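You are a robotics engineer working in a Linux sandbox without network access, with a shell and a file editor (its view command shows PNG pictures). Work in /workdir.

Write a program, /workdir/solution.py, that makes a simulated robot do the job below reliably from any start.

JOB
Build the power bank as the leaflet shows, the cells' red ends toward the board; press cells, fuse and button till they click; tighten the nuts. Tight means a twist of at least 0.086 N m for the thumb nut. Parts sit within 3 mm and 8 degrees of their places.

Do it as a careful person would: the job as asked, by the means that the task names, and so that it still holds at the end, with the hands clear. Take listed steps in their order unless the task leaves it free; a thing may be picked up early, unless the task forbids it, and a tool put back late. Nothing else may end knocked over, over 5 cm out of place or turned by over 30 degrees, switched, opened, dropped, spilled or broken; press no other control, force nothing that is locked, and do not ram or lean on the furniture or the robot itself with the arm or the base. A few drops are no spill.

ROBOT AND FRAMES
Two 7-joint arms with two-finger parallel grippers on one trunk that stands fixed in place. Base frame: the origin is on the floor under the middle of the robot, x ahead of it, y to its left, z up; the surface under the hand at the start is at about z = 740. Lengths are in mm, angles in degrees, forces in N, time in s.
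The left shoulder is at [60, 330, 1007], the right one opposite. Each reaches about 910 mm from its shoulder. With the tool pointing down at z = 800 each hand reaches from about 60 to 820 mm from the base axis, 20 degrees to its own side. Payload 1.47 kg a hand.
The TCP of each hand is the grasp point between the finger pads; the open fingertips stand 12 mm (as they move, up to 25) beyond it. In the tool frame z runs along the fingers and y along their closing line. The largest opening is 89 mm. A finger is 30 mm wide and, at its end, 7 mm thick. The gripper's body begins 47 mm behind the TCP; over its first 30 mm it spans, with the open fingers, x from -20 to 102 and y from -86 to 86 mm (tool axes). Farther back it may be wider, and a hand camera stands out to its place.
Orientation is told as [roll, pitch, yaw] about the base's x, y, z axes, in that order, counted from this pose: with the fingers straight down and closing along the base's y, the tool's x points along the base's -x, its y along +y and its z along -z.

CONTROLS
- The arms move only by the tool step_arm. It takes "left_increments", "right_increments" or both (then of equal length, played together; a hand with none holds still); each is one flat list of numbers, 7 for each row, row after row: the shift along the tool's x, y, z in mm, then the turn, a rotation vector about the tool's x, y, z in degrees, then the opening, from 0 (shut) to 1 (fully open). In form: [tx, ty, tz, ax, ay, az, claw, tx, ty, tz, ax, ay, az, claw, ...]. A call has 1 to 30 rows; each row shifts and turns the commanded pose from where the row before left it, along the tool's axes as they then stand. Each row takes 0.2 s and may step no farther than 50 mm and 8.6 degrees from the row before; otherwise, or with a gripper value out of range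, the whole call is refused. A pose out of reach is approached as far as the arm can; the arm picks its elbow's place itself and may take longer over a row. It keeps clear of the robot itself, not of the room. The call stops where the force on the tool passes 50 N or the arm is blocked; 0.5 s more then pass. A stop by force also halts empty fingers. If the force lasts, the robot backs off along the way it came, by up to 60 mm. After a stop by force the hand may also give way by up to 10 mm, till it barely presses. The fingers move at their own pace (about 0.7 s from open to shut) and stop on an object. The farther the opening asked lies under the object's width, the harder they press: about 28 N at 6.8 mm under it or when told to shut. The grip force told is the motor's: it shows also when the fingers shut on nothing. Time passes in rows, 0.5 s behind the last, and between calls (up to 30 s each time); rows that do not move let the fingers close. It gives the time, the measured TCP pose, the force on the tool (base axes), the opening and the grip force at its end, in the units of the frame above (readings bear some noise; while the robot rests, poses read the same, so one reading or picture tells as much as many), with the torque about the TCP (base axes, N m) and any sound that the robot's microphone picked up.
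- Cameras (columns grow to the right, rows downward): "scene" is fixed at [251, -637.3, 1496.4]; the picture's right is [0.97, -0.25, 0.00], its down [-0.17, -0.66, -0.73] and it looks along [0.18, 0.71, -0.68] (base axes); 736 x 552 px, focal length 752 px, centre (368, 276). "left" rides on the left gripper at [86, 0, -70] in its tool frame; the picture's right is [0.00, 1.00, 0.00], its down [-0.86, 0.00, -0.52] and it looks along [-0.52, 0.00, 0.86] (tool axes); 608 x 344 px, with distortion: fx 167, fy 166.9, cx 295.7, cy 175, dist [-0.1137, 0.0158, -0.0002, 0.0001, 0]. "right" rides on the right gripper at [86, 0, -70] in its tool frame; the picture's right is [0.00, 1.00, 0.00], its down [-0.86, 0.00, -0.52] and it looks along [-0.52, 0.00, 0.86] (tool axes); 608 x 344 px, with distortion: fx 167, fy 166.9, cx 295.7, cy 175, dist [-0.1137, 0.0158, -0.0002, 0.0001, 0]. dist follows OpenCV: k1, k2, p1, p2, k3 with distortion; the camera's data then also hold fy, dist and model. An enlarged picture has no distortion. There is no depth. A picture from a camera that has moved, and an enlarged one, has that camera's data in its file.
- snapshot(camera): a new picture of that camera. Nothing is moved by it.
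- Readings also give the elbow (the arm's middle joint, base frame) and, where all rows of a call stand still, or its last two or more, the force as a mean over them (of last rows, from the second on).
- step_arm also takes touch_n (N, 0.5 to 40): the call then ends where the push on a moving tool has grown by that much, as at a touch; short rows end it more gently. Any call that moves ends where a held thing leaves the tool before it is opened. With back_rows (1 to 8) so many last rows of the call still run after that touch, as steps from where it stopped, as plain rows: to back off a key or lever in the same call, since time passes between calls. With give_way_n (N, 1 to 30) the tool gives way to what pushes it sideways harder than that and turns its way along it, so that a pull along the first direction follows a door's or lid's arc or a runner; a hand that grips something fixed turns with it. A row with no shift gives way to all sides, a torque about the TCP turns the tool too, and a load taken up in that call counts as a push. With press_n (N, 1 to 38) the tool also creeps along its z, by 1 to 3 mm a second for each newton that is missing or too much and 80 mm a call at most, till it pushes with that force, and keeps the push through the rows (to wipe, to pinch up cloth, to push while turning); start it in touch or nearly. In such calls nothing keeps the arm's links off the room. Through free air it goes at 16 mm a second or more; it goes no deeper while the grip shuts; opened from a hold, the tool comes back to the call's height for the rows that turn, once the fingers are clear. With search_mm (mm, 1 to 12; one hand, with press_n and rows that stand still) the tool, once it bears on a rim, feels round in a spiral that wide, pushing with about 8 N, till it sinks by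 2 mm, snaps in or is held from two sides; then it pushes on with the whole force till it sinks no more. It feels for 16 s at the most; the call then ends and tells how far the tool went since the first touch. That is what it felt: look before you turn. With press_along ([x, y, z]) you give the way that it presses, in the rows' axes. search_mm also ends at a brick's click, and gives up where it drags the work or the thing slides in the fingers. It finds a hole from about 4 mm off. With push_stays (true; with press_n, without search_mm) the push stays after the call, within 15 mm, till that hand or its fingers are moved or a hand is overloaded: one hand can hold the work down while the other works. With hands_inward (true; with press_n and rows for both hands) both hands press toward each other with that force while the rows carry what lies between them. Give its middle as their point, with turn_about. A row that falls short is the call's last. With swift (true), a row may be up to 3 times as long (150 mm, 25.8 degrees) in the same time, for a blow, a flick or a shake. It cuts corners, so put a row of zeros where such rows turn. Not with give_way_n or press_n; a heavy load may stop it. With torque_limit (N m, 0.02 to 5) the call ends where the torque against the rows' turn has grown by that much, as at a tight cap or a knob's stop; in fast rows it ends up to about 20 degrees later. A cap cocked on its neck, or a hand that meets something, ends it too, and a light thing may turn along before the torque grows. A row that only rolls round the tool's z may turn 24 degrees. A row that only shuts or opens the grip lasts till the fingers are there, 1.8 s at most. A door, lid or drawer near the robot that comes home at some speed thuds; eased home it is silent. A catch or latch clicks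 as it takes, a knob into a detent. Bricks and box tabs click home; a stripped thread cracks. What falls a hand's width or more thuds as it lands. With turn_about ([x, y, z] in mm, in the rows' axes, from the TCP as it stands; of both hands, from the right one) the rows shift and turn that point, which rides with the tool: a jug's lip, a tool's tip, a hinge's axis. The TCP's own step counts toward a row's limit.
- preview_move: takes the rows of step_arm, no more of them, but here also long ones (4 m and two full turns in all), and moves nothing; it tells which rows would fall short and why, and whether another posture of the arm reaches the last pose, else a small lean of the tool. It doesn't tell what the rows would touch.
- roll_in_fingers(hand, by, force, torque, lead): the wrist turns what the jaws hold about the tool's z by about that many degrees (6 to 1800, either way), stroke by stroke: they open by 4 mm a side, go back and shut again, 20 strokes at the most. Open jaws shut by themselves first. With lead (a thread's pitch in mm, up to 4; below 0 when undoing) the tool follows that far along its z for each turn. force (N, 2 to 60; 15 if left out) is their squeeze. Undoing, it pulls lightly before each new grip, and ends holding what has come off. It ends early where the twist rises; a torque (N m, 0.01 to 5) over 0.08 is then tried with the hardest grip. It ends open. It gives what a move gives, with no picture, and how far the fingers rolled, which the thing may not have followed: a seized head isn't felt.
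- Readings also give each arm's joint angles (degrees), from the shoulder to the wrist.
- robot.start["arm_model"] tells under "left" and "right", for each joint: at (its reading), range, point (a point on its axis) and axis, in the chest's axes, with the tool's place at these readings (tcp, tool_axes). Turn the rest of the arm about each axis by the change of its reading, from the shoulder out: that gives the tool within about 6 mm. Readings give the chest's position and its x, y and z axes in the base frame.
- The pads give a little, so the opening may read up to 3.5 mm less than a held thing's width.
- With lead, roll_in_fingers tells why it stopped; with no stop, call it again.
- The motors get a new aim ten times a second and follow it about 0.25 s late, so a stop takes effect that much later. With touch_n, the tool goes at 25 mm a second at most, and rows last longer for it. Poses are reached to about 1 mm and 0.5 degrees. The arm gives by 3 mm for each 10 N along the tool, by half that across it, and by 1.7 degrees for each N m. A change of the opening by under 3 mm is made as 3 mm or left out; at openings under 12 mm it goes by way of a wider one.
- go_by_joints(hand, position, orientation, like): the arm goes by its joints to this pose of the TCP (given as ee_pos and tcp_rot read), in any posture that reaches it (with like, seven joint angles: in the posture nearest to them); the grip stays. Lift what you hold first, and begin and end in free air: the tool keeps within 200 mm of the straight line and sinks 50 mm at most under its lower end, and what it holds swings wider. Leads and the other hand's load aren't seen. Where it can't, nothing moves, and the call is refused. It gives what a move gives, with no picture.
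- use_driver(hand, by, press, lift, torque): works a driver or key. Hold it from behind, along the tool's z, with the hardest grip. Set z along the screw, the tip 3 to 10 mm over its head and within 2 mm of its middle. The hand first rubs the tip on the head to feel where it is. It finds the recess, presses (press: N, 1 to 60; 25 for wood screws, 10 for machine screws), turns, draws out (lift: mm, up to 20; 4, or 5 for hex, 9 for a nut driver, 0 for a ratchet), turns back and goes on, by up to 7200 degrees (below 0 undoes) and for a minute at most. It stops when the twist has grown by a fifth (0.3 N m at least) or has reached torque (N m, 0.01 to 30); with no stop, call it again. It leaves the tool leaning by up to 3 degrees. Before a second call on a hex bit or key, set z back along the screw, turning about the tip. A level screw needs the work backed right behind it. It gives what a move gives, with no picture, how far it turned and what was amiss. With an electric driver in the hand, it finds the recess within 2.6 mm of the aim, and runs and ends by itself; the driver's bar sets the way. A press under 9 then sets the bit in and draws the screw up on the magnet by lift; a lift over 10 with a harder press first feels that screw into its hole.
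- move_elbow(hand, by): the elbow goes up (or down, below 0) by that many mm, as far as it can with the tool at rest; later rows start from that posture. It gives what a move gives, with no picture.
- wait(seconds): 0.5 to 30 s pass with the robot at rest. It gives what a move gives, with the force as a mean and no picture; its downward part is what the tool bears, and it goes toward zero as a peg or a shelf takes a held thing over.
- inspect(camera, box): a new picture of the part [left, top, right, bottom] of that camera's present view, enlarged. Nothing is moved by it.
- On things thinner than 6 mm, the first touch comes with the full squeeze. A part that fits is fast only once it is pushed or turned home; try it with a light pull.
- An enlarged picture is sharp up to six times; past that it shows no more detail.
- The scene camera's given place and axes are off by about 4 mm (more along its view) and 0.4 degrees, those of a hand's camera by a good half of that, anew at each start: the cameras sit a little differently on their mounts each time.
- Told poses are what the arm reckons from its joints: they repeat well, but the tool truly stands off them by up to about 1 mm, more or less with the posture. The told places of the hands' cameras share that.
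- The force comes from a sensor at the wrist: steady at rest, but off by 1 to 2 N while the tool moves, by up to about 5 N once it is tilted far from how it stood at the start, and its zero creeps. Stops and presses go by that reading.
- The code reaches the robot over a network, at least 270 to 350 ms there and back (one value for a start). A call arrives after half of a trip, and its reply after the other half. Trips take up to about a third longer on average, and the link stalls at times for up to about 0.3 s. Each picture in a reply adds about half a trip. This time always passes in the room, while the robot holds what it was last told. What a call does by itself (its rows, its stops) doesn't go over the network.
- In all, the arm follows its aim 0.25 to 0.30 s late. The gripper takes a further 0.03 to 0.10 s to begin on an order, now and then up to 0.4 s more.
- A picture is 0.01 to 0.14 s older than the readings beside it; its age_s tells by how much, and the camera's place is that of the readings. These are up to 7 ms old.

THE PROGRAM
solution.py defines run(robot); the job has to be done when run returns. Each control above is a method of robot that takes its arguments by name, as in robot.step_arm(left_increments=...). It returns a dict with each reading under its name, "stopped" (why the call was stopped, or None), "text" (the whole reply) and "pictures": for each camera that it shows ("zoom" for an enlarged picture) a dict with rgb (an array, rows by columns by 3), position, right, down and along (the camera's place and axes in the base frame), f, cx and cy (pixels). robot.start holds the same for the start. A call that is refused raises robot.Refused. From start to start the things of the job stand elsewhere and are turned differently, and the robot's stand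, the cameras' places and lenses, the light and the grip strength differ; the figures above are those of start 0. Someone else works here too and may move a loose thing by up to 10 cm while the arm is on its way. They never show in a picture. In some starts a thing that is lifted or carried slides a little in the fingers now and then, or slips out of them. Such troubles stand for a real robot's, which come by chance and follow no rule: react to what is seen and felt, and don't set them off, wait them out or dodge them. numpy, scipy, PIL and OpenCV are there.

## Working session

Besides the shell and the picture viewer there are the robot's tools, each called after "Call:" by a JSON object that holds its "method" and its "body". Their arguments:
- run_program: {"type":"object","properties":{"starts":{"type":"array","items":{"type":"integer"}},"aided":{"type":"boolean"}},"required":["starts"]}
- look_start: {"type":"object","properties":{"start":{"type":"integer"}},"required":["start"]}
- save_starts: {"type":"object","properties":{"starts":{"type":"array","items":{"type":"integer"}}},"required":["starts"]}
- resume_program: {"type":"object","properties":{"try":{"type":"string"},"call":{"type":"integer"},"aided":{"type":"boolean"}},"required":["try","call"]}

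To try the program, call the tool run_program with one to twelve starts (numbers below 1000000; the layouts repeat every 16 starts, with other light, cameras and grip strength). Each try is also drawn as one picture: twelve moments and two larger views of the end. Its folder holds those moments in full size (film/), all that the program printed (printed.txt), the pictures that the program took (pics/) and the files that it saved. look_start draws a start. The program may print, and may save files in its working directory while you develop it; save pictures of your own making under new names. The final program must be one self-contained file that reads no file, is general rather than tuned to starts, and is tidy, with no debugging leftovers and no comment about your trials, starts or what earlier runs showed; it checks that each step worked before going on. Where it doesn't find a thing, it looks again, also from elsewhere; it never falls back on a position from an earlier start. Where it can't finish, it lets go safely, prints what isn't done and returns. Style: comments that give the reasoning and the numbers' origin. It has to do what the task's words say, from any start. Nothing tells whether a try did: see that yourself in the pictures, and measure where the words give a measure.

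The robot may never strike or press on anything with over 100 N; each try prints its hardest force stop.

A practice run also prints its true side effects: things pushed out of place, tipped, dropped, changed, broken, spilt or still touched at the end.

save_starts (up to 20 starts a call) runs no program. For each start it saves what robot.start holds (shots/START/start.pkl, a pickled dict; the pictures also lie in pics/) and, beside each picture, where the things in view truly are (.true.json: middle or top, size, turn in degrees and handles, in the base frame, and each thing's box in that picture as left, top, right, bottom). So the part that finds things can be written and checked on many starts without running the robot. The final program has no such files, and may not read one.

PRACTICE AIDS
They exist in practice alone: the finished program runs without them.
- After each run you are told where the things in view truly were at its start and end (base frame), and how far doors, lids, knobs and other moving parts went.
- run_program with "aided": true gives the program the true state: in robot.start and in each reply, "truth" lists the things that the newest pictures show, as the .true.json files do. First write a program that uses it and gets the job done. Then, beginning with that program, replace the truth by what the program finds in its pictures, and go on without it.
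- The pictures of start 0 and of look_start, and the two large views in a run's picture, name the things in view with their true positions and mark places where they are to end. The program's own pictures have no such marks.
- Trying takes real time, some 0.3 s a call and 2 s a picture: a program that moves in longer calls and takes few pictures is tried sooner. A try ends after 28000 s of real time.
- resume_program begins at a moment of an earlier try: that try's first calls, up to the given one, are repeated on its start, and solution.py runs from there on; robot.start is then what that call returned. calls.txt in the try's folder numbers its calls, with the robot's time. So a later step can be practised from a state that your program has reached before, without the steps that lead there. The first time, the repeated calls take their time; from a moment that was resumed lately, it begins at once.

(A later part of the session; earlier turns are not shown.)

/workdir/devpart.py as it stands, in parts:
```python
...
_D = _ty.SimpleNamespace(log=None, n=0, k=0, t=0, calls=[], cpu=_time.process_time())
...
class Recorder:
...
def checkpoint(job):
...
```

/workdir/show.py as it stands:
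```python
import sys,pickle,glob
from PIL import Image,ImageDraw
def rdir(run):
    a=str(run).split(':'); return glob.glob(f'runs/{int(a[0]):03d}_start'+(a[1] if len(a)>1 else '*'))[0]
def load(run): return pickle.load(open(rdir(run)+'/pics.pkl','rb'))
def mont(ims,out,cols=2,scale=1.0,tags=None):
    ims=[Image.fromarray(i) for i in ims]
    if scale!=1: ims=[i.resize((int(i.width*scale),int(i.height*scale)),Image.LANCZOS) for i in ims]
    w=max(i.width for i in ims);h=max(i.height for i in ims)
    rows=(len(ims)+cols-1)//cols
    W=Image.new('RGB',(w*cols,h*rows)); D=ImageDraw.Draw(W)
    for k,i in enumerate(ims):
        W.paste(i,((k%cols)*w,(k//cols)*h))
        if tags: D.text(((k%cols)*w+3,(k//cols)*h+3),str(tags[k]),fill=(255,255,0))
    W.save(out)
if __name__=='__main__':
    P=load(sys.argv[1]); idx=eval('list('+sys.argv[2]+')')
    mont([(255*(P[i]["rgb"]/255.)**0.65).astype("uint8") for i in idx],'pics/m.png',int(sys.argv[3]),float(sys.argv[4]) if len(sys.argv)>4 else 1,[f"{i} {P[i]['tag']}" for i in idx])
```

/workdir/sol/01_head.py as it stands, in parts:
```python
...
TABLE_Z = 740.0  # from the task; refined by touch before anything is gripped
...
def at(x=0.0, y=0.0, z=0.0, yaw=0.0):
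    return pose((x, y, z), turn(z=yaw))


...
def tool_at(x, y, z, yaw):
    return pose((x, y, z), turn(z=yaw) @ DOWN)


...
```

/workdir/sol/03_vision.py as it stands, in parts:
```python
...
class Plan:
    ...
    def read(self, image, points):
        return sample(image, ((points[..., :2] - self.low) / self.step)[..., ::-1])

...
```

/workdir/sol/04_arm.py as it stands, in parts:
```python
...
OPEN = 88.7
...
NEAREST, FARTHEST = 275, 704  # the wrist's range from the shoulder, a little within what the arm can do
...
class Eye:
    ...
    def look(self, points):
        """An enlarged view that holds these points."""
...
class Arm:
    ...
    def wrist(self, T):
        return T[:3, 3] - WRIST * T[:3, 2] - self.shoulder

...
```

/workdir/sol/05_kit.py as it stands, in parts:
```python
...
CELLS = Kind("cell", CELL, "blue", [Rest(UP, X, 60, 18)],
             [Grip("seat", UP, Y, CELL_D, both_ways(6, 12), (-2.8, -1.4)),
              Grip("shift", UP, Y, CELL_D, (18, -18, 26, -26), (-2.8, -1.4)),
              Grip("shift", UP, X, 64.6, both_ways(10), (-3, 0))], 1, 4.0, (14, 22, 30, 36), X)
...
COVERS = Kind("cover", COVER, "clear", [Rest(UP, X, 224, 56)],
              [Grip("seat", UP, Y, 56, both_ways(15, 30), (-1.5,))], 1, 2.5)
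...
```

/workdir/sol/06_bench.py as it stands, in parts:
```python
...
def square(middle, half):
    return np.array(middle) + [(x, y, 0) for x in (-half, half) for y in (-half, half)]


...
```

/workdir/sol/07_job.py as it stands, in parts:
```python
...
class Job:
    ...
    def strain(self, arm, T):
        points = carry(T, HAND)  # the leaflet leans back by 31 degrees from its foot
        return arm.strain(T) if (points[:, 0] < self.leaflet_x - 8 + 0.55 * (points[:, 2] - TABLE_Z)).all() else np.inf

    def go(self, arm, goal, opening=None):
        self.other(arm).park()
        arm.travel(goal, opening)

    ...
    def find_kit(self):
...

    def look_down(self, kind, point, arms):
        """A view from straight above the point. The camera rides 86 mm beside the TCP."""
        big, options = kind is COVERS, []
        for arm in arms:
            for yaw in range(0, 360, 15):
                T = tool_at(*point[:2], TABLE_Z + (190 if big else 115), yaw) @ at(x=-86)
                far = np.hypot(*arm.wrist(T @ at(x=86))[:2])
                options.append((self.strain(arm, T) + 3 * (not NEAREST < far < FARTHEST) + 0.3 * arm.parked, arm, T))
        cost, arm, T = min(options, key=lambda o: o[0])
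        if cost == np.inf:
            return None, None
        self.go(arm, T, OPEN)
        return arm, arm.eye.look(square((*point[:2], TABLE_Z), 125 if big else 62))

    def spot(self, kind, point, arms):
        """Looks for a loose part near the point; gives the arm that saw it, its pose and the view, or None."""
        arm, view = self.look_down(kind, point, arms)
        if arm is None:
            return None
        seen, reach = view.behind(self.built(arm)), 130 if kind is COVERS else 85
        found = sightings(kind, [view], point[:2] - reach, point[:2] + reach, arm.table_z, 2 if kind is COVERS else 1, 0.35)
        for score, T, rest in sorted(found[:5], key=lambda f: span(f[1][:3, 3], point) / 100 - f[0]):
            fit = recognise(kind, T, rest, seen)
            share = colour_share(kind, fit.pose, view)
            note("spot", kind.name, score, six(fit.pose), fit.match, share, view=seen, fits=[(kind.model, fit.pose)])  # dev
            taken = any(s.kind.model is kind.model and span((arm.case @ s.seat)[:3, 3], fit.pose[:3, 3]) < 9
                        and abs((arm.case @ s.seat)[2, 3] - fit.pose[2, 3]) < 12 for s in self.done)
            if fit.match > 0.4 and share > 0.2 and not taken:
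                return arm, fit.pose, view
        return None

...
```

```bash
        note("offered", six(inverse(part) @ fit.pose), fit.match, view=views[0], fits=[(kind.model, fit.pose)])  # dev
        note("offered", view=views[1], fits=[(kind.model, fit.pose)])  # dev
        if fit.match < 0.25:
            raise Setback("it was not seen in the other hand")
        goal = fit.pose @ hold
        taker.move(backed(goal, 12))
        if taker.feel(goal, 6) > 2:
            raise Setback("the second hand met something")
        self.close(taker, kind, kind.taken, fit.pose)
        giver.grip(giver.opening + 12)
        giver.move(backed(giver.aim, 60))
        giver.park()
        return taker

    def fetch(self, step):
        """Gives the arm that holds the step's part, ready to be seated."""
        for _ in range(5):
            grasp = self.aim_at(step)
            self.take(step.kind, grasp)
            self.hints = []
            arm, use = grasp.arm, grasp.grip.use
            if use == "turn":
                arm, use = self.hand_over(arm, step), step.kind.taken.use
            if use == "seat":
                return arm
            self.set_down(arm, step)
        raise Setback("no good grip on it could be had")

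    # ------------------------------------------------------------ seating a part

    def sight(self, arm, step, view):
        """The step's seat as this view shows it. The case has play in its jig, so it is measured each time."""
        seat = arm.case @ step.seat
        if step.kind is NUTS:  # the cover hides the case, but the studs stand out
            stud = pose((*seat[:2, 3], arm.case[2, 3]), arm.tool[:3, :3] @ DOWN)
            T, _ = search(STUD, around(stud, (3, 3, 0, 0, 0, 0), (0.3,) * 6), [view], 0.4)
            fit = refine(STUD, T, [view], (3, 3, 0.1, 0.1, 0.1, 0.1), stud, windows=(0.6, 0.4, 0.3))
            seat[:2, 3] = fit.pose[:2, 3]
            model = STUD  # dev
        elif step.kind in (FUSES, CAPS):  # the board has play on its pegs
            board, view = arm.case @ BOARD_SEAT, view.behind(self.built(arm, BOARD))
            T, _ = search(BOARD, around(board, (2.5, 2.5, 0, 0, 0, 2), (0.5, 0.5, 1, 1, 1, 1)), [view], 0.6)
            fit = refine(BOARD, T, [view], (3, 3, 0.3, 0.1, 0.1, 2), board)
            seat = fit.pose @ inverse(BOARD_SEAT) @ step.seat
            model = BOARD  # dev
        else:
            fit = find_case(arm.case, view.behind(self.built(arm, CASE)))
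            arm.case = fit.pose if fit.match > 0.3 else arm.case
            seat = arm.case @ step.seat
            model = CASE  # dev
        note("sight", six(fit.pose), fit.match, fit.spread[:3], view=view if model is STUD else view.behind(self.built(arm, model)), fits=[(model, fit.pose)])  # dev
        if fit.match < 0.3:
            raise Setback("its seat could not be made out")
        return seat

    def look_in(self, arm, step, S):
        """One view shows both the held part and its seat. Gives the tool's pose that brings them together."""
        kind, held = step.kind, arm.held
        seat = arm.case @ step.seat @ S
        goal = arm.above(seat @ inverse(held.pose), CARRY_Z + 12 * (kind is NUTS))
        if kind is COVERS:  # it would hide the case
            goal = at(*(75 * seat[:2, 1])) @ goal
        self.go(arm, goal)
        points = np.vstack([square(seat[:3, 3], 105 if kind is COVERS else 12 if kind is NUTS else 30),
                            carry(arm.tool @ held.pose, kind.model.corners)])
        view = arm.eye.look(points)
        # Across the pads it lies where they are, and along them where it was gripped; it may have slid down.
        T, axes = view.tool @ held.pose, view.tool[:3, :3]
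        slid, _ = search(kind.model, around(T, (0, 0.5, 6, 0, 0, 0), (0.5,) * 6, axes), [view], 0.6)
        fit = refine(kind.model, slid, [view], (0.6 if kind is COVERS else 0.2, 0.5, 2, 0.5, 1.5, 0.5), T, axes)
        note("in hand", six(held.pose), six(inverse(view.tool) @ fit.pose), fit.match, view=view, fits=[(kind.model, fit.pose)])  # dev
        if fit.match > 0.3:
            held.pose = inverse(view.tool) @ fit.pose
        return self.sight(arm, step, view.behind([(kind.model, view.tool @ held.pose)])) @ S @ inverse(held.pose)

    def put_in(self, arm, step):
        """Lowers the held part into its seat; where it catches, looks again and tries a little aside."""
        kind = step.kind
        S = self.seat_strain(arm, step, inverse(arm.held.pose))[1]
        for aside in ((0, 0), (0, 0), (0.7, 0), (-0.7, 0), (0, 0.7), (0, -0.7), (1.4, 0), (-1.4, 0)):
            home = self.look_in(arm, step, S) @ at(*aside)
            end = raised(home, max(-2.0, arm.case[2, 3] + step.lowest_tip + fingertip(arm.opening) - home[2, 3]))
            arm.follow(between(arm.aim, raised(home, arm.left(home) - 4), 20))
            arm.feel(end, kind.slack + 10)
            high = arm.tool[2, 3] - max(home[2, 3], end[2, 3])
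            note("lowered", high, (inverse(home) @ arm.tool)[:3, 3])  # dev
            if high < (1.0 if step.lowest_tip else kind.slack):
                return home
        raise Setback("it would not go into its seat")

    def click(self, arm, kind):
        for force in kind.forces:
            arm.press(force)
            if arm.clicked:
                return True
        return False

    def press_cell(self, arm, home):
        """The fingers are too thick to reach down beside a cell, so their shut tips push it home."""
        arm.follow(between(arm.aim, raised(arm.aim, 14), 14))
        arm.grip(0)
        top = tool_at(*home[:2], home[2] + CELL_D / 2 + fingertip(0), tool_yaw(arm.aim))
        arm.move(raised(top, arm.left(top) - 2))
        if arm.feel(raised(top, -1), 8) > CELLS.slack + 1 or not (arm.clicked or self.click(arm, CELLS)):
            raise Setback("it did not click")

    def tighten(self, arm):
        """A margin over the 0.086 N m asked. The thread is M4, 0.7 mm a turn."""
        arm.held = None
        for _ in range(6):
            reply = self.robot.roll_in_fingers(hand=arm.hand, by=1800, lead=0.7, torque=0.12)
            arm.read(reply)
            arm.aim, arm.asked = arm.tool, arm.opening
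            if reply["stopped"]:
                if "torque asked" in reply["stopped"]:
                    return
                break
        raise Setback("it did not come tight")

    def check(self, arm, step):
        """Looks whether the part sits where it belongs."""
        kind, seat = step.kind, arm.case @ step.seat
        arm.asked = OPEN if kind is COVERS else arm.asked
        arm.rise()
        arm.travel(arm.above(tool_at(*seat[:3, 3], tool_yaw(arm.aim)), CARRY_Z + 15), OPEN)
        view = arm.eye.look(square(seat[:3, 3], 105 if kind is COVERS else 35))
        if kind not in (COVERS, NUTS):
            seat = self.sight(arm, step, view.behind([(kind.model, seat)]))
        view = view.behind(self.built(arm))
        T, _ = search(kind.model, around(seat, (2, 2, 0, 0, 0, 2), (0.5, 0.5, 1, 1, 1, 1)), [view], 0.6)
        fit = refine(kind.model, T, [view], (2, 2, 0.3, 0.5, 0.5, 2), seat)
        note("check", six(inverse(seat) @ fit.pose), fit.match, colour_share(kind, fit.pose, view), view=view, fits=[(kind.model, fit.pose)])  # dev
        if fit.match < 0.25 or span(fit.pose[:3, 3], seat[:3, 3]) > 2.5:
            raise Setback("it does not sit right")

    def do(self, step):
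        kind = step.kind
        arm = self.fetch(step)
        home = self.put_in(arm, step)
        part = (home @ arm.held.pose)[:3, 3]
        self.hints = [part]
        if kind is NUTS:
            self.tighten(arm)
        else:
            if kind in (FUSES, CAPS) and not (arm.clicked or self.click(arm, kind)):
                raise Setback("it did not click")
            arm.grip(max(arm.opening + (10 if kind is COVERS else 5.5), 12.5))
            if kind is CELLS:
                self.press_cell(arm, part)
        self.check(arm, step)

    def let_go(self, step):
        """After a setback: hands apart and up, and what they still hold laid down."""
        for arm in self.arms:
            if arm.held and arm.opening < 1:
                arm.held = None
            if arm.aim[2, 2] > -0.8 and not arm.held:
                arm.move(backed(arm.aim, 50))
            arm.rise()
        for arm in self.arms:
            if arm.held:
                self.set_down(arm, step)

    def build(self):
        self.find_kit()
        for step in STEPS[len(self.done):]:
            self.hints, self.failed = [], []
            checkpoint(self)  # dev
            setback = None
            for _ in range(8):
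                try:
                    if setback:
                        self.let_go(step)
                    self.do(step)
                    self.done.append(step)
                    break
                except Setback as trouble:
                    print(f"{step.kind.name}: {trouble}")
                    note("SETBACK", trouble)  # dev
                    setback = trouble
                    if isinstance(trouble, Dropped):
                        self.hints = [trouble.place]
            else:
                raise Stuck(f"the {step.kind.name} could not be fitted")


def run(robot):
    robot = Recorder(robot)  # dev
    job = Job(robot)
    restore(job)  # dev
    try:
        job.build()
        print("The power bank is built.")
    except (Stuck, Setback, robot.Refused) as trouble:
        print(f"Stopped: {trouble}. Not done: {', '.join(s.kind.name for s in STEPS[len(job.done):])}.")
    for arm in job.arms:
        arm.park()
E
sed -i 's/^from dataclasses import dataclass, field/from dataclasses import dataclass, field, replace/' sol/01_head.py
sed -i 's/^@dataclass\nclass Kind/@dataclass(eq=False)\nclass Kind/' sol/05_kit.py
python3 - <<'E'
s=open('/workdir/sol/05_kit.py').read()
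s=s.replace('@dataclass\nclass Kind','@dataclass(eq=False)\nclass Kind')
open('/workdir/sol/05_kit.py','w').write(s)
s=open('/workdir/sol/03_vision.py').read()
s=s.replace('def table_colour(pictures):','def table_colour(views):').replace('log_colours(p["rgb"])).reshape(-1, 3) for p in pictures','log_colours(view.rgb)).reshape(-1, 3) for view in views')
open('/workdir/sol/03_vision.py','w').write(s)
s=open('/workdir/dev.py').read()
s=s.replace("table_colour(pics)","table_colour([types.SimpleNamespace(rgb=p['rgb']) for p in pics])").replace("S.note=lambda *a:None","S.note=lambda *a,**k:None")
open('/workdir/dev.py','w').write(s)
E
cat > devpart.py <<'E'


# ================================================================ DEV ONLY
import pickle as _pk, os as _os, time as _time, types as _ty
_D = _ty.SimpleNamespace(log=None, n=0, k=0, t=0, calls=[], cpu=_time.process_time())
np.set_printoptions(precision=2, suppress=True, linewidth=200)
def six(T): return np.concatenate([T[:3, 3], rotation_vector(T[:3, :3])])
def _say(*a):
    if _D.log is None: _D.log = open('log.txt', 'w')
    print(*[round(float(x), 2) if isinstance(x, (float, np.floating)) else x for x in a], file=_D.log, flush=True)
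def note(*a, view=None, fits=()):
    tag = ''
    if view is not None:
        _D.k += 1; tag = f'[d{_D.k:03d}]'
        im = (255 * (view.rgb / 255.) ** .65).astype(np.uint8)
        for m, T in fits:
            o = Outline(m, T, view)
            if len(o.points):
                g, w = o.weighed_gaps(0.4)
                for uv, ww in zip(np.round(o.uv).astype(int), w):
                    if 0 <= uv[1] < im.shape[0] and 0 <= uv[0] < im.shape[1]: im[uv[1], uv[0]] = (0, 255, 0) if ww > .4 else (255, 0, 255)
        cv2.putText(im, f'{_D.k} {a[0]} #{_D.n}', (3, 14), 0, .5, (255, 255, 0))
        cv2.imwrite(f'd{_D.k:03d}.jpg', im[..., ::-1], [cv2.IMWRITE_JPEG_QUALITY, 93, cv2.IMWRITE_JPEG_SAMPLING_FACTOR, cv2.IMWRITE_JPEG_SAMPLING_FACTOR_444])
    _say('  @', *a, tag)
class Recorder:
    def __init__(s, robot):
        s._r, s.start, s.Refused = robot, robot.start, robot.Refused
        _D.n = RESUME[1] if RESUME else 0
        s._f = open('replies.pkl', 'wb'); s._dump(robot.start)
    def _dump(s, r):
        r = dict(r); r['pictures'] = {k: {a: (b if a != 'rgb' else b.shape) for a, b in p.items()} for k, p in r.get('pictures', {}).items()}
        _pk.dump(r, s._f); s._f.flush()
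    def __getattr__(s, name):
        def call(**kw):
            r = getattr(s._r, name)(**kw); _D.n += 1; s._dump(r); _D.t = r.get('time', _D.t)
            if name == 'inspect': _say(f'#{_D.n} look {kw["camera"]}'); return r
            h = kw.get('hand') or ('left' if 'left_increments' in kw else 'right')
            extra = [l for l in r['text'].split('\n') if not l.startswith(('left_', 'right_', 'time', 'chest', 'stops so'))]
            extra = ' | '.join(extra).replace("the force on the tool changed by as much as was asked; the commanded pose now lies on the row's line, as far along as the tool got", 'TOUCH')
            opts = {k: v for k, v in kw.items() if not k.endswith('increments') and k != 'hand'}
            j = r[h + '_joint angles']
            _say(f'#{_D.n} t{_D.t} {h[0]} {name if name != "step_arm" else len(kw[h + "_increments"]) // 7}', opts or '', r[h + '_ee_pos'], r[h + '_tcp_rot'], 'F', r[h + '_force'], 'w', r[h + '_gripper_width'], f'J3 {j[2]:.0f} J7 {j[6]:.0f}', extra[:400])
            return r
        return call
def checkpoint(job):
    _say(f'==== step {len(job.done)} {STEPS[len(job.done)].kind.name} call {_D.n} t{_D.t} cpu {_time.process_time() - _D.cpu:.0f}')
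    if len(job.done) == STOP_AT: raise Stuck('dev stop')
    st = dict(done=len(job.done), surveys=job.surveys, leaflet_x=job.leaflet_x, call=_D.n, leads=job.bench.leads, arms=[
        dict(aim=a.aim, asked=a.asked, case=a.case, table_z=a.table_z, parked=a.parked, mount=a.eye.mount, correction=a.eye.correction,
             table_colour=a.eye.table_colour, lens=a.eye.lens if not job.done else None) for a in job.arms],
        views=[(cv2.imencode('.png', v.rgb.astype(np.uint8))[1], v.f, v.centre, v.told, v.tool, v.eye.arm.hand) for v in job.bench.views] if getattr(_D, 'bench', None) is not job.bench else None)
    if not hasattr(_D, 'bench'):
        for d, a in zip(st['arms'], job.arms): d['lens'] = a.eye.lens
    _D.bench = job.bench
    with open('state.pkl', 'ab') as f: _pk.dump(st, f)
if RESUME:
    _states = []
    with open(RESUME[0] + '/state.pkl', 'rb') as _f:
        while not _states or _states[-1]['call'] < RESUME[1]: _states.append(_pk.load(_f))
    _eye_init = Eye.__init__
    def _init(s, arm):
        i = int(arm.hand == 'left'); d = _states[-1]['arms'][i]
        s.arm, s.lens, s.mount, s.correction, s.table_colour = arm, _states[0]['arms'][i]['lens'], d['mount'], d['correction'], d['table_colour']
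    Eye.__init__ = _init
def restore(job):
    if not RESUME: return
    st = _states[-1]
    for a, d in zip(job.arms, st['arms']):
        for k in ('aim', 'asked', 'case', 'table_z', 'parked'): setattr(a, k, d[k])
    job.done, job.surveys, job.leaflet_x = STEPS[:st['done']], st['surveys'], st['leaflet_x']
    views = []
    for png, f, c, told, tool, hand in [s['views'] for s in _states if s['views']][-1]:
        p = dict(rgb=cv2.imdecode(png, 1), f=f, cx=c[0] + .5, cy=c[1] + .5, position=told[:3, 3], right=told[:3, 0], down=told[:3, 1], along=told[:3, 2])
        views.append(View(p, job.arms[hand == 'left'].eye, tool, OPEN))
    job.bench = Bench(views); job.bench.leads = st['leads']; job.find_kit = lambda: None
E
cat > build.py <<'E'
"""build.py final | dev [stop=N] [resume=runs/x:step]"""
import sys,glob,re,pickle,os
src=''.join(open(f).read() for f in sorted(glob.glob('/workdir/sol/0*.py')))
opt=dict(a.split('=',1) for a in sys.argv[2:])
if sys.argv[1]=='final':
    src=''.join(l for l in src.splitlines(True) if not l.rstrip().endswith('# dev'))
else:
    res=None
    if 'resume' in opt:
        d,k=opt['resume'].split(':'); f=open(d+'/state.pkl','rb')
        while True:
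            st=pickle.load(f)
            if st['done']==int(k): break
        res=(os.path.abspath(d),st['call']); print('resume',d,'call',st['call'])
    src+=f"\nRESUME={res!r}\nSTOP_AT={opt.get('stop')}\n"+open('/workdir/devpart.py').read()
    if 'extra' in opt: src+='\n'+open(opt['extra']).read()
compile(src,'solution.py','exec'); open('/workdir/solution.py','w').write(src)
E
python3 build.py dev stop=10 && wc solution.py
```

```text
 1697 10936 85976 solution.py
```

Call:
{"method": "run_program", "body": {"starts": [0,2]}}

```text
start 0: the program ran to its end; ended at 306 s after 147 calls; force stops 0; side effects: none; picture: runs/013_start0/film.png
truly, at the start (base frame, mm): contact plate middle [278.0, 135.0, 755.0], turned -90.0 degrees; contact plate middle [278.0, 95.0, 755.0], turned -90.0 degrees; contact plate middle [278.0, 55.0, 755.0], turned -90.0 degrees; cell clamp middle [468.0, 178.0, 744.0], turned 154.0 degrees; cell clamp middle [498.0, -167.0, 744.0], turned 146.0 degrees; circuit board middle [386.0, -135.0, 750.0], turned -142.0 degrees; clear cover middle [523.0, 55.0, 756.0], turned -90.0 degrees; blue cell middle [610.0, 182.0, 749.0], turned -16.0 degrees; blue cell middle [385.0, 272.0, 754.0], turned 108.0 degrees; blue cell middle [224.0, 212.0, 749.0], turned 52.0 degrees; blue cell middle [308.0, 184.0, 749.0], turned -11.0 degrees; orange fuse middle [493.0, -107.0, 743.0], turned -41.0 degrees; red button cap middle [345.0, 64.0, 747.0], turned 132.0 degrees; thumb nut middle [320.0, -108.0, 745.0], turned 75.0 degrees; thumb nut middle [264.0, -138.0, 745.0], turned -120.0 degrees; thumb nut middle [262.0, -61.0, 745.0], turned -178.0 degrees
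truly, at the end (base frame, mm): contact plate middle [278.0, 135.0, 755.0], turned -90.0 degrees; contact plate middle [278.0, 95.0, 755.0], turned -90.0 degrees; contact plate middle [278.0, 55.0, 755.0], turned -90.0 degrees; cell clamp middle [468.0, 178.0, 744.0], turned 154.0 degrees; cell clamp middle [498.0, -167.0, 744.0], turned 146.0 degrees; circuit board middle [383.0, -140.0, 750.0], turned -141.0 degrees; clear cover middle [523.0, 55.0, 756.0], turned -90.0 degrees; blue cell middle [610.0, 182.0, 749.0], turned -16.0 degrees; blue cell middle [385.0, 272.0, 754.0], turned 108.0 degrees; blue cell middle [224.0, 212.0, 749.0], turned 52.0 degrees; blue cell middle [308.0, 184.0, 749.0], turned -11.0 degrees; orange fuse middle [493.0, -107.0, 743.0], turned -41.0 degrees; red button cap middle [345.0, 64.0, 747.0], turned 132.0 degrees; thumb nut middle [320.0, -108.0, 745.0], turned 75.0 degrees; thumb nut middle [264.0, -138.0, 745.0], turned -120.0 degrees; thumb nut middle [262.0, -61.0, 745.0], turned -178.0 degrees
contact plate: the fingers did not close on it as they should
contact plate: the fingers did not close on it as they should
contact plate: the fingers did not close on it as they should
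contact plate: the fingers met something on the way down
contact plate: the fingers met something on the way down
contact plate: the fingers met something on the way down
contact plate: it is no longer where it was
contact plate: the fingers met something on the way down
Stopped: the contact plate could not be fitted. Not done: contact plate, contact plate, contact plate, cell, cell, cell, cell, cell clamp, cell clamp, circuit board, fuse, button cap, cover, thumb nut, thumb nut, thumb nut, thumb nut.

start 2: the program ran to its end; ended at 333 s after 164 calls; force stops 0; side effects: none; picture: runs/013_start2/film.png
truly, at the start (base frame, mm): contact plate middle [378.0, 85.0, 755.0], turned -90.0 degrees; contact plate middle [378.0, 45.0, 755.0], turned -90.0 degrees; contact plate middle [378.0, 5.0, 755.0], turned -90.0 degrees; cell clamp middle [538.0, -150.0, 744.0], turned -114.0 degrees; cell clamp middle [368.0, -191.0, 744.0], turned 167.0 degrees; circuit board middle [397.0, -118.0, 750.0], turned -30.0 degrees; clear cover middle [623.0, 5.0, 756.0], turned -90.0 degrees; blue cell middle [417.0, 144.0, 749.0], turned 33.0 degrees; blue cell middle [338.0, 211.0, 749.0], turned 18.0 degrees; blue cell middle [309.0, 95.0, 749.0], turned -108.0 degrees; blue cell middle [559.0, 205.0, 754.0], turned -90.0 degrees; orange fuse middle [325.0, -124.0, 743.0], turned 0.0 degrees; red button cap middle [608.0, -229.0, 746.0], turned -78.0 degrees; thumb nut middle [326.0, -221.0, 745.0], turned -25.0 degrees; thumb nut middle [515.0, -213.0, 745.0], turned -137.0 degrees; thumb nut middle [465.0, -243.0, 745.0], turned 91.0 degrees
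truly, at the end (base frame, mm): contact plate middle [378.0, 85.0, 755.0], turned -90.0 degrees; contact plate middle [378.0, 45.0, 755.0], turned -90.0 degrees; contact plate middle [378.0, 5.0, 755.0], turned -90.0 degrees; cell clamp middle [538.0, -150.0, 744.0], turned -114.0 degrees; cell clamp middle [368.0, -191.0, 744.0], turned 167.0 degrees; circuit board middle [427.0, -165.0, 748.0], turned -47.0 degrees; clear cover middle [623.0, 5.0, 756.0], turned -90.0 degrees; blue cell middle [417.0, 144.0, 749.0], turned 33.0 degrees; blue cell middle [338.0, 211.0, 749.0], turned 18.0 degrees; blue cell middle [309.0, 95.0, 749.0], turned -108.0 degrees; blue cell middle [559.0, 205.0, 754.0], turned -90.0 degrees; orange fuse middle [325.0, -124.0, 743.0], turned 0.0 degrees; red button cap middle [608.0, -229.0, 746.0], turned -78.0 degrees; thumb nut middle [326.0, -221.0, 745.0], turned -25.0 degrees; thumb nut middle [515.0, -213.0, 745.0], turned -137.0 degrees; thumb nut middle [465.0, -243.0, 745.0], turned 91.0 degrees
contact plate: it would not go into its seat
contact plate: the fingers did not close on it as they should
contact plate: the fingers did not close on it as they should
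contact plate: the fingers did not close on it as they should
contact plate: the fingers met something on the way down
contact plate: the fingers did not close on it as they should
contact plate: the fingers did not close on it as they should
contact plate: the fingers did not close on it as they should
Stopped: the contact plate could not be fitted. Not done: contact plate, contact plate, contact plate, cell, cell, cell, cell, cell clamp, cell clamp, circuit board, fuse, button cap, cover, thumb nut, thumb nut, thumb nut, thumb nut.
```

```bash
cd /workdir && wc -l sol/* devpart.py; cat > dm.py <<'E'
import sys,cv2,numpy as np
from show import mont,rdir
d=rdir(sys.argv[1]); idx=eval('list('+sys.argv[2]+')')
mont([cv2.imread(f'{d}/d{i:03d}.jpg')[...,::-1] for i in idx],'pics/m.png',int(sys.argv[3]) if len(sys.argv)>3 else 3,float(sys.argv[4]) if len(sys.argv)>4 else .85)
E
head -70 runs/013_start0/log.txt | cut -c1-220; grep -n "@" runs/013_start2/log.txt | head -20 | cut -c1-200; python3 dm.py 13:0 'range(1,7)'
```

```text
  106 sol/01_head.py
  159 sol/02_models.py
  353 sol/03_vision.py
  180 sol/04_arm.py
  210 sol/05_kit.py
   88 sol/06_bench.py
  523 sol/07_job.py
   75 devpart.py
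 1694 total
#1 t3.4 r 13  [500.2, -200.0, 1039.8] [-0.1, 0.0, -90.2] F [-0.3, 0.1, 0.3] w 88.7 J3 -5 J7 -73 right joints allow a turn about the tool's z of: [250.0, -100.0]
#2 t6.8 l 13  [500.3, 200.1, 1040.1] [0.2, 0.1, 89.9] F [0.0, 0.0, 0.3] w 88.7 J3 -56 J7 -69 left joints allow a turn about the tool's z of: [150.0, -240.0]
#3 look right
#4 look right
#5 look right
#6 look right
#7 look left
#8 look left
#9 look left
#10 look left
  @ case [409.  53. 740.] leaflet 672.0 
#11 t17.0 l 17  [299.1, 498.9, 1000.1] [0.2, 0.1, -145.0] F [0.2, 0.2, 0.3] w 88.7 J3 -38 J7 29 left joints allow a turn about the tool's z of: [260.0, -260.0]
#12 t20.1 r 11  [408.1, 53.4, 905.0] [0.0, 0.1, -12.2] F [0.0, -0.1, 0.2] w 88.7 J3 12 J7 -118 right joints allow a turn about the tool's z of: [300.0, -60.0]
#13 look right
#14 t23.8 r 12  [408.1, 52.5, 835.4] [0.3, 0.1, -92.4] F [-0.2, 0.0, -0.1] w 88.7 J3 1 J7 -40 right joints allow a turn about the tool's z of: [250.0, -170.0]
#15 look right
#16 t27.4 r 12  [409.0, 52.6, 905.1] [0.0, 0.0, -172.2] F [-0.4, 0.3, 0.3] w 88.7 J3 -7 J7 39 right joints allow a turn about the tool's z of: [140.0, -220.0]
#17 look right
#18 t31.1 r 12  [408.3, 53.0, 834.8] [0.0, 0.3, 107.8] F [0.2, -0.1, 0.3] w 88.7 J3 -16 J7 115 right joints allow a turn about the tool's z of: [90.0, -330.0]
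#19 look right
  @ cal fits [np.float64(0.74), np.float64(0.72), np.float64(0.72), np.float64(0.77)] [407.05  54.64 740.  ] -0.05 
#20 t41.1 r 11  [380.5, 78.1, 825.0] [0.1, 0.0, 180.0] F [-0.3, -0.1, 0.4] w 0.0 J3 -3 J7 51 right joints allow a turn about the tool's z of: [160.0, -260.0]
#21 t44.6 r 14 {'touch_n': 3} [380.4, 78.8, 801.1] [0.1, -0.1, 179.9] F [-0.1, -0.1, 1.0] w 0.0 J3 -3 J7 51 right joints allow a turn about the tool's z of: [160.0, -260.0] | stopped in row 14 (right hand): TOUCH
#22 t45.9 r 1  [380.2, 78.4, 825.0] [0.1, 0.0, 179.9] F [-0.2, -0.1, 0.3] w 0.0 J3 -3 J7 51 right joints allow a turn about the tool's z of: [160.0, -260.0]
  @ calibrated right 738.8 [ 0.26 -1.2   1.38  0.03 -0.15 -0.08] [407.02  54.71 738.8   -0.03  -0.    -0.03] 
#23 t54.8 r 19  [299.0, -500.6, 998.5] [0.0, 0.0, 144.8] F [0.0, 0.2, 0.3] w 0.0 J3 -38 J7 28 right joints allow a turn about the tool's z of: [260.0, -260.0]
#24 t59.0 l 16  [405.8, 53.5, 835.6] [-0.1, -0.2, -98.6] F [0.3, 0.1, 0.0] w 88.7 J3 5 J7 120 left joints allow a turn about the tool's z of: [300.0, -50.0]
#25 look left
#26 t62.7 l 12  [407.2, 54.5, 905.6] [0.1, -0.2, -178.5] F [0.1, 0.1, -0.2] w 88.7 J3 7 J7 40 left joints allow a turn about the tool's z of: [210.0, -130.0]
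#27 look left
#28 t66.3 l 12  [406.8, 54.8, 835.3] [-0.3, -0.2, 101.4] F [0.0, 0.3, 0.3] w 88.7 J3 9 J7 -38 left joints allow a turn about the tool's z of: [140.0, -210.0]
#29 look left
#30 t70.0 l 12  [407.0, 54.2, 905.4] [-0.3, -0.2, 21.9] F [0.0, 0.1, 0.3] w 88.7 J3 11 J7 -120 left joints allow a turn about the tool's z of: [50.0, -290.0]
#31 look left
  @ cal fits [np.float64(0.72), np.float64(0.72), np.float64(0.71), np.float64(0.7)] [409.31  55.24 740.  ] 0.19 
#32 t81.4 l 21  [382.3, 79.2, 824.7] [-0.2, -0.3, -179.9] F [0.4, 0.1, 0.0] w 0.0 J3 13 J7 39 left joints allow a turn about the tool's z of: [210.0, -130.0]
#33 t84.7 l 14 {'touch_n': 3} [382.2, 78.9, 802.1] [-0.1, 0.2, -179.9] F [0.1, 0.1, 0.5] w 0.0 J3 12 J7 40 left joints allow a turn about the tool's z of: [220.0, -130.0] | stopped in row 12 (left hand): TOUCH
#34 t85.7 l 1  [382.7, 79.5, 825.5] [-0.1, 0.2, -180.0] F [0.2, 0.1, 0.0] w 0.0 J3 13 J7 39 left joints allow a turn about the tool's z of: [210.0, -130.0]
  @ calibrated left 739.8 [ 0.98 -0.35  1.27 -0.35  0.06  0.01] [409.03  55.2  739.8   -0.03  -0.02   0.18] 
==== step 0 contact plate call 34 t85.7 cpu 25
#35 t97.0 l 9  [351.7, -53.6, 855.4] [0.2, -0.1, 120.0] F [0.2, 0.0, 0.3] w 88.7 J3 22 J7 -3 left joints allow a turn about the tool's z of: [210.0, -180.0]
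#36 look left
  @ spot contact plate 0.44 [ 399.8  -119.2   751.8     0.02    0.03  128.37] 0.46 0.31 [d001]
  @ plan left seat 21.99 12.5 [ 399.81 -119.19  782.6 ] 128.37 
#37 t100.5 l 4  [400.7, -118.8, 825.7] [0.3, -0.1, 128.4] F [0.4, -0.2, 0.2] w 12.2 J3 19 J7 9 left joints allow a turn about the tool's z of: [210.0, -210.0]
#38 look left
  @ measure [ 400.09 -118.19  740.91   -0.05   -0.1   128.26] 0.42 [d002]
  @ plan left seat 23.79 12.5 [ 400.05 -118.21  771.71] 128.26 
#39 t102.5 l 1  [400.5, -117.7, 822.6] [-0.1, 0.4, 128.4] F [0.1, 0.3, 0.2] w 12.2 J3 18 J7 9 left joints allow a turn about the tool's z of: [210.0, -210.0]
#40 t106.5 l 14 {'touch_n': 3} [400.6, -118.2, 772.3] [0.0, 0.4, 128.4] F [0.2, -0.2, 0.5] w 12.2 J3 17 J7 10 left joints allow a turn about the tool's z of: [210.0, -210.0] | stopped in row 14 (left hand): TOUCH
#41 t107.5 l 1  [400.5, -118.0, 773.5] [-0.1, 0.4, 128.4] F [0.2, -0.1, 0.2] w 12.2 J3 17 J7 10 left joints allow a turn about the tool's z of: [210.0, -210.0]
#42 t108.7 l 1  [400.5, -117.5, 773.4] [-0.1, 0.1, 128.4] F [0.2, 0.3, 0.2] w 0.0 J3 17 J7 10 left joints allow a turn about the tool's z of: [210.0, -210.0]
#43 t110.0 l 1  [400.5, -117.6, 773.4] [-0.1, 0.1, 128.4] F [0.2, 0.1, 0.2] w 11.9 J3 17 J7 10 left joints allow a turn about the tool's z of: [210.0, -210.0]
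  @ SETBACK the fingers did not close on it as they should 
#44 t111.4 l 3  [400.2, -118.4, 825.3] [-0.1, 0.1, 128.4] F [0.4, 0.2, -0.1] w 11.9 J3 18 J7 9 left joints allow a turn about the tool's z of: [210.0, -210.0]
#45 t113.1 l 4  [357.2, -44.8, 854.3] [0.2, -0.1, 120.0] F [0.3, 0.1, 0.1] w 88.7 J3 22 J7 -4 left joints allow a turn about the tool's z of: [210.0, -180.0]
#46 look left
#47 t118.0 l 13  [400.4, 199.1, 1040.7] [-0.2, -0.2, 90.1] F [0.2, 0.0, 0.3] w 88.7 J3 2 J7 -70 left joints allow a turn about the tool's z of: [110.0, -310.0]
#48 t122.3 r 17  [399.6, -199.5, 1039.0] [0.0, 0.0, -90.0] F [-0.1, -0.2, 0.1] w 88.7 J3 -40 J7 -50 right joints allow a turn about the tool's z of: [240.0, -180.0]
#49 look right
#50 look right
#51 look right
#52 look right
#53 look left
#54 look left
#55 look left
#56 look left
#57 t134.8 r 17  [299.4, -500.7, 999.9] [0.0, 0.0, 144.9] F [-0.3, 0.2, 0.0] w 88.7 J3 -38 J7 28 right joints allow a turn about the tool's z of: [260.0, -260.0]
#58 t138.3 l 13  [349.7, -56.3, 855.2] [-0.1, -0.1, 119.9] F [0.3, -0.1, 0.3] w 88.7 J3 24 J7 -2 left joints allow a turn about the tool's z of: [210.0, -180.0]
#59 look left
11:  @ case [502.   8. 740.] leaflet 754.0 
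21:  @ cal fits [np.float64(0.77), np.float64(0.74), np.float64(0.73), np.float64(0.76)] [506.87   5.28 740.  ] -0.05 
25:  @ calibrated right 738.8 [-0.11 -1.17  1.87 -0.12  0.17  0.09] [506.89   5.17 738.8   -0.03   0.01  -0.06] 
36:  @ cal fits [np.float64(0.72), np.float64(0.5), np.float64(0.75), np.float64(0.75)] [507.28   5.13 740.  ] -0.06 
40:  @ calibrated left 739.7 [-1.94 -1.99  3.93 -0.01 -0.23 -0.11] [507.57   5.34 739.7    0.    -0.    -0.03] 
44:  @ spot contact plate 0.66 [ 383.9  -106.35  752.16   -0.01   -0.01   59.61] 0.34 0.65 [d001]
45:  @ spot contact plate 0.6 [ 386.82 -114.14  742.24   51.98  -91.15  -91.17] 0.44 0.37 [d002]
46:  @ plan left turn 0.64 58.0 [ 396.28 -119.74  764.4 ] 149.38 
49:  @ measure [ 386.39 -113.95  739.66   52.23  -90.92  -90.95] 0.38 [d003]
50:  @ plan left turn 0.1 58.0 [ 395.88 -119.51  761.83] 149.72 
60:  @ offered [-0.14  2.86 -1.29  0.32 -0.76 -0.23] 0.45 [d004]
61:  @ offered [d005]
70:  @ in hand [  0.25   0.    30.85 180.     0.     0.14] [   0.25    0.09   37.1  -179.65   -0.05    0.18] 0.68 [d006]
71:  @ sight [507.29   5.25 738.93  -0.06   0.06  -0.12] 0.72 [0.03 0.02 0.04] [d007]
74:  @ lowered 42.23 [ -0.11   0.73 -42.22] 
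78:  @ in hand [   0.25    0.09   37.1  -179.65   -0.05    0.18] [  0.13   0.44  33.55 179.77  -0.05  -1.84] 0.68 [d008]
79:  @ sight [507.29   5.33 738.89  -0.08   0.09  -0.12] 0.73 [0.03 0.02 0.04] [d009]
82:  @ lowered 45.3 [ -0.84  -0.09 -45.3 ] 
86:  @ in hand [  0.13   0.44  33.55 179.77  -0.05  -1.84] [  0.19   0.91  39.83 179.12  -0.52  -1.09] 0.71 [d010]
87:  @ sight [507.18   5.51 738.73  -0.1    0.13  -0.11] 0.72 [0.03 0.02 0.04] [d011]
```

View /workdir/pics/m.png

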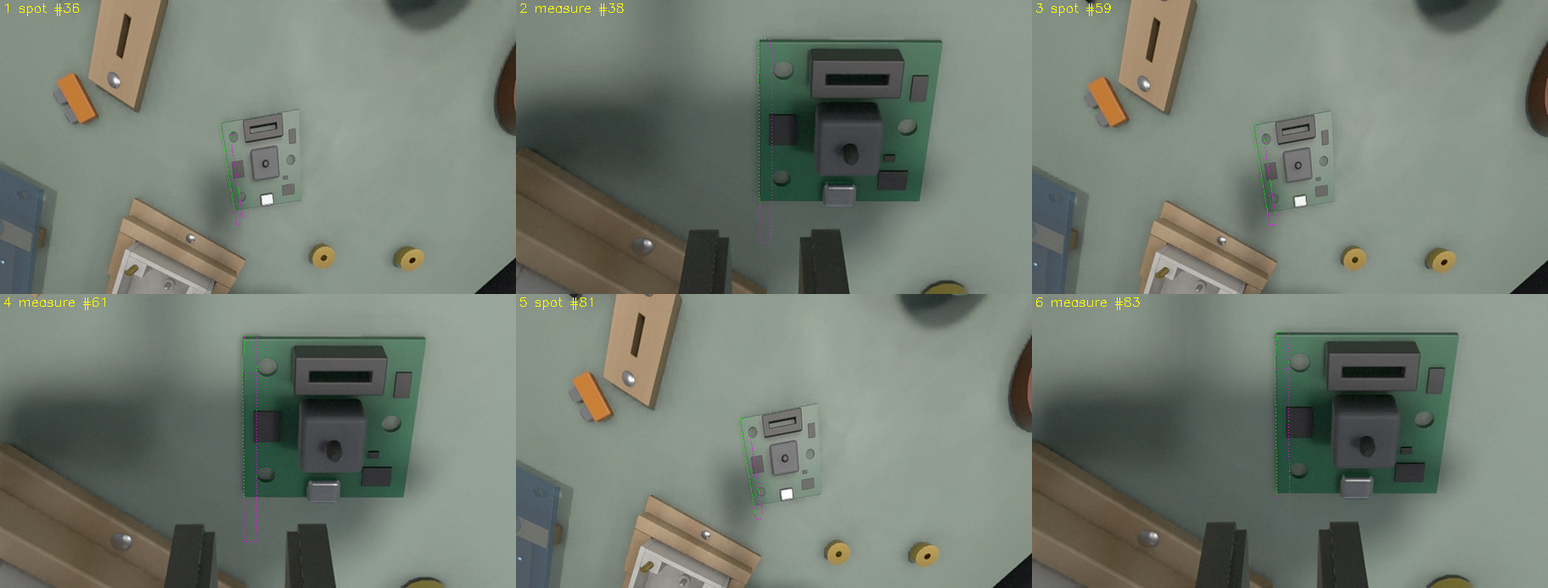

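```bash
cd /workdir && python3 - <<'E'
s=open('sol/07_job.py').read()
a=s.index("    def look_down("); b=s.index("    def spot(")
s=s[:a]+'''    def look_down(self, kind, point, arms):
        """Two views: one from straight above, for the room round a part, and one from aside, for depth and free of glare."""
        height, half = (190, 125) if kind is COVERS else (115, 62)
        options = []
        for arm in arms:
            for yaw in range(0, 360, 15):
                over = tool_at(*point[:2], TABLE_Z + height, yaw)
                T = over @ at(x=-86)  # the camera rides 86 mm beside the TCP
                cost = self.strain(arm, T) + 0.3 * arm.parked + 3 * (not NEAREST < np.hypot(*arm.wrist(over)[:2]) < FARTHEST)
                for rank, aside in enumerate((at(x=86), at(30, 85), at(30, -85))):
                    options.append((cost + self.strain(arm, T @ aside) + 0.2 * ((rank - self.surveys + 1) % 3), arm, T, aside))
        cost, arm, T, aside = min(options, key=lambda o: o[0])
        views = []
        for goal in (T, T @ aside) if cost < np.inf else ():
            self.go(arm, goal, OPEN)
            views.append(arm.eye.look(square((*point[:2], TABLE_Z), half)))
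        return arm, views

'''+s[b:]
open('sol/07_job.py','w').write(s)
E
cat > exp/collect.py <<'E'
def run(robot):
    import json
    truth=list({(t['name'],tuple(t['centre'])):t for t in robot.start['truth']}.values())
    robot=Recorder(robot); job=Job(robot); job.find_kit(); checkpoint(job)
    out=[]; rng=np.random.default_rng(0)
    for t in sorted(truth,key=lambda t:t['centre'][1]):
        kind=COVERS if 'cover' in t['name'] else CELLS
        job.surveys=1+len(out)%3
        arm,views=job.look_down(kind,np.array(t['centre'])+rng.normal(0,3,3),job.arms)
        out.append(dict(truth=t,hand=arm.hand,calls=[_D.n-2,_D.n],views=[(v.f,v.centre,v.told,v.tool) for v in views]))
    _pk.dump(out,open('looks.pkl','wb')); json.dump(truth,open('truth.json','w'))
E
python3 build.py dev extra=exp/collect.py
```

```text
(no output)
```

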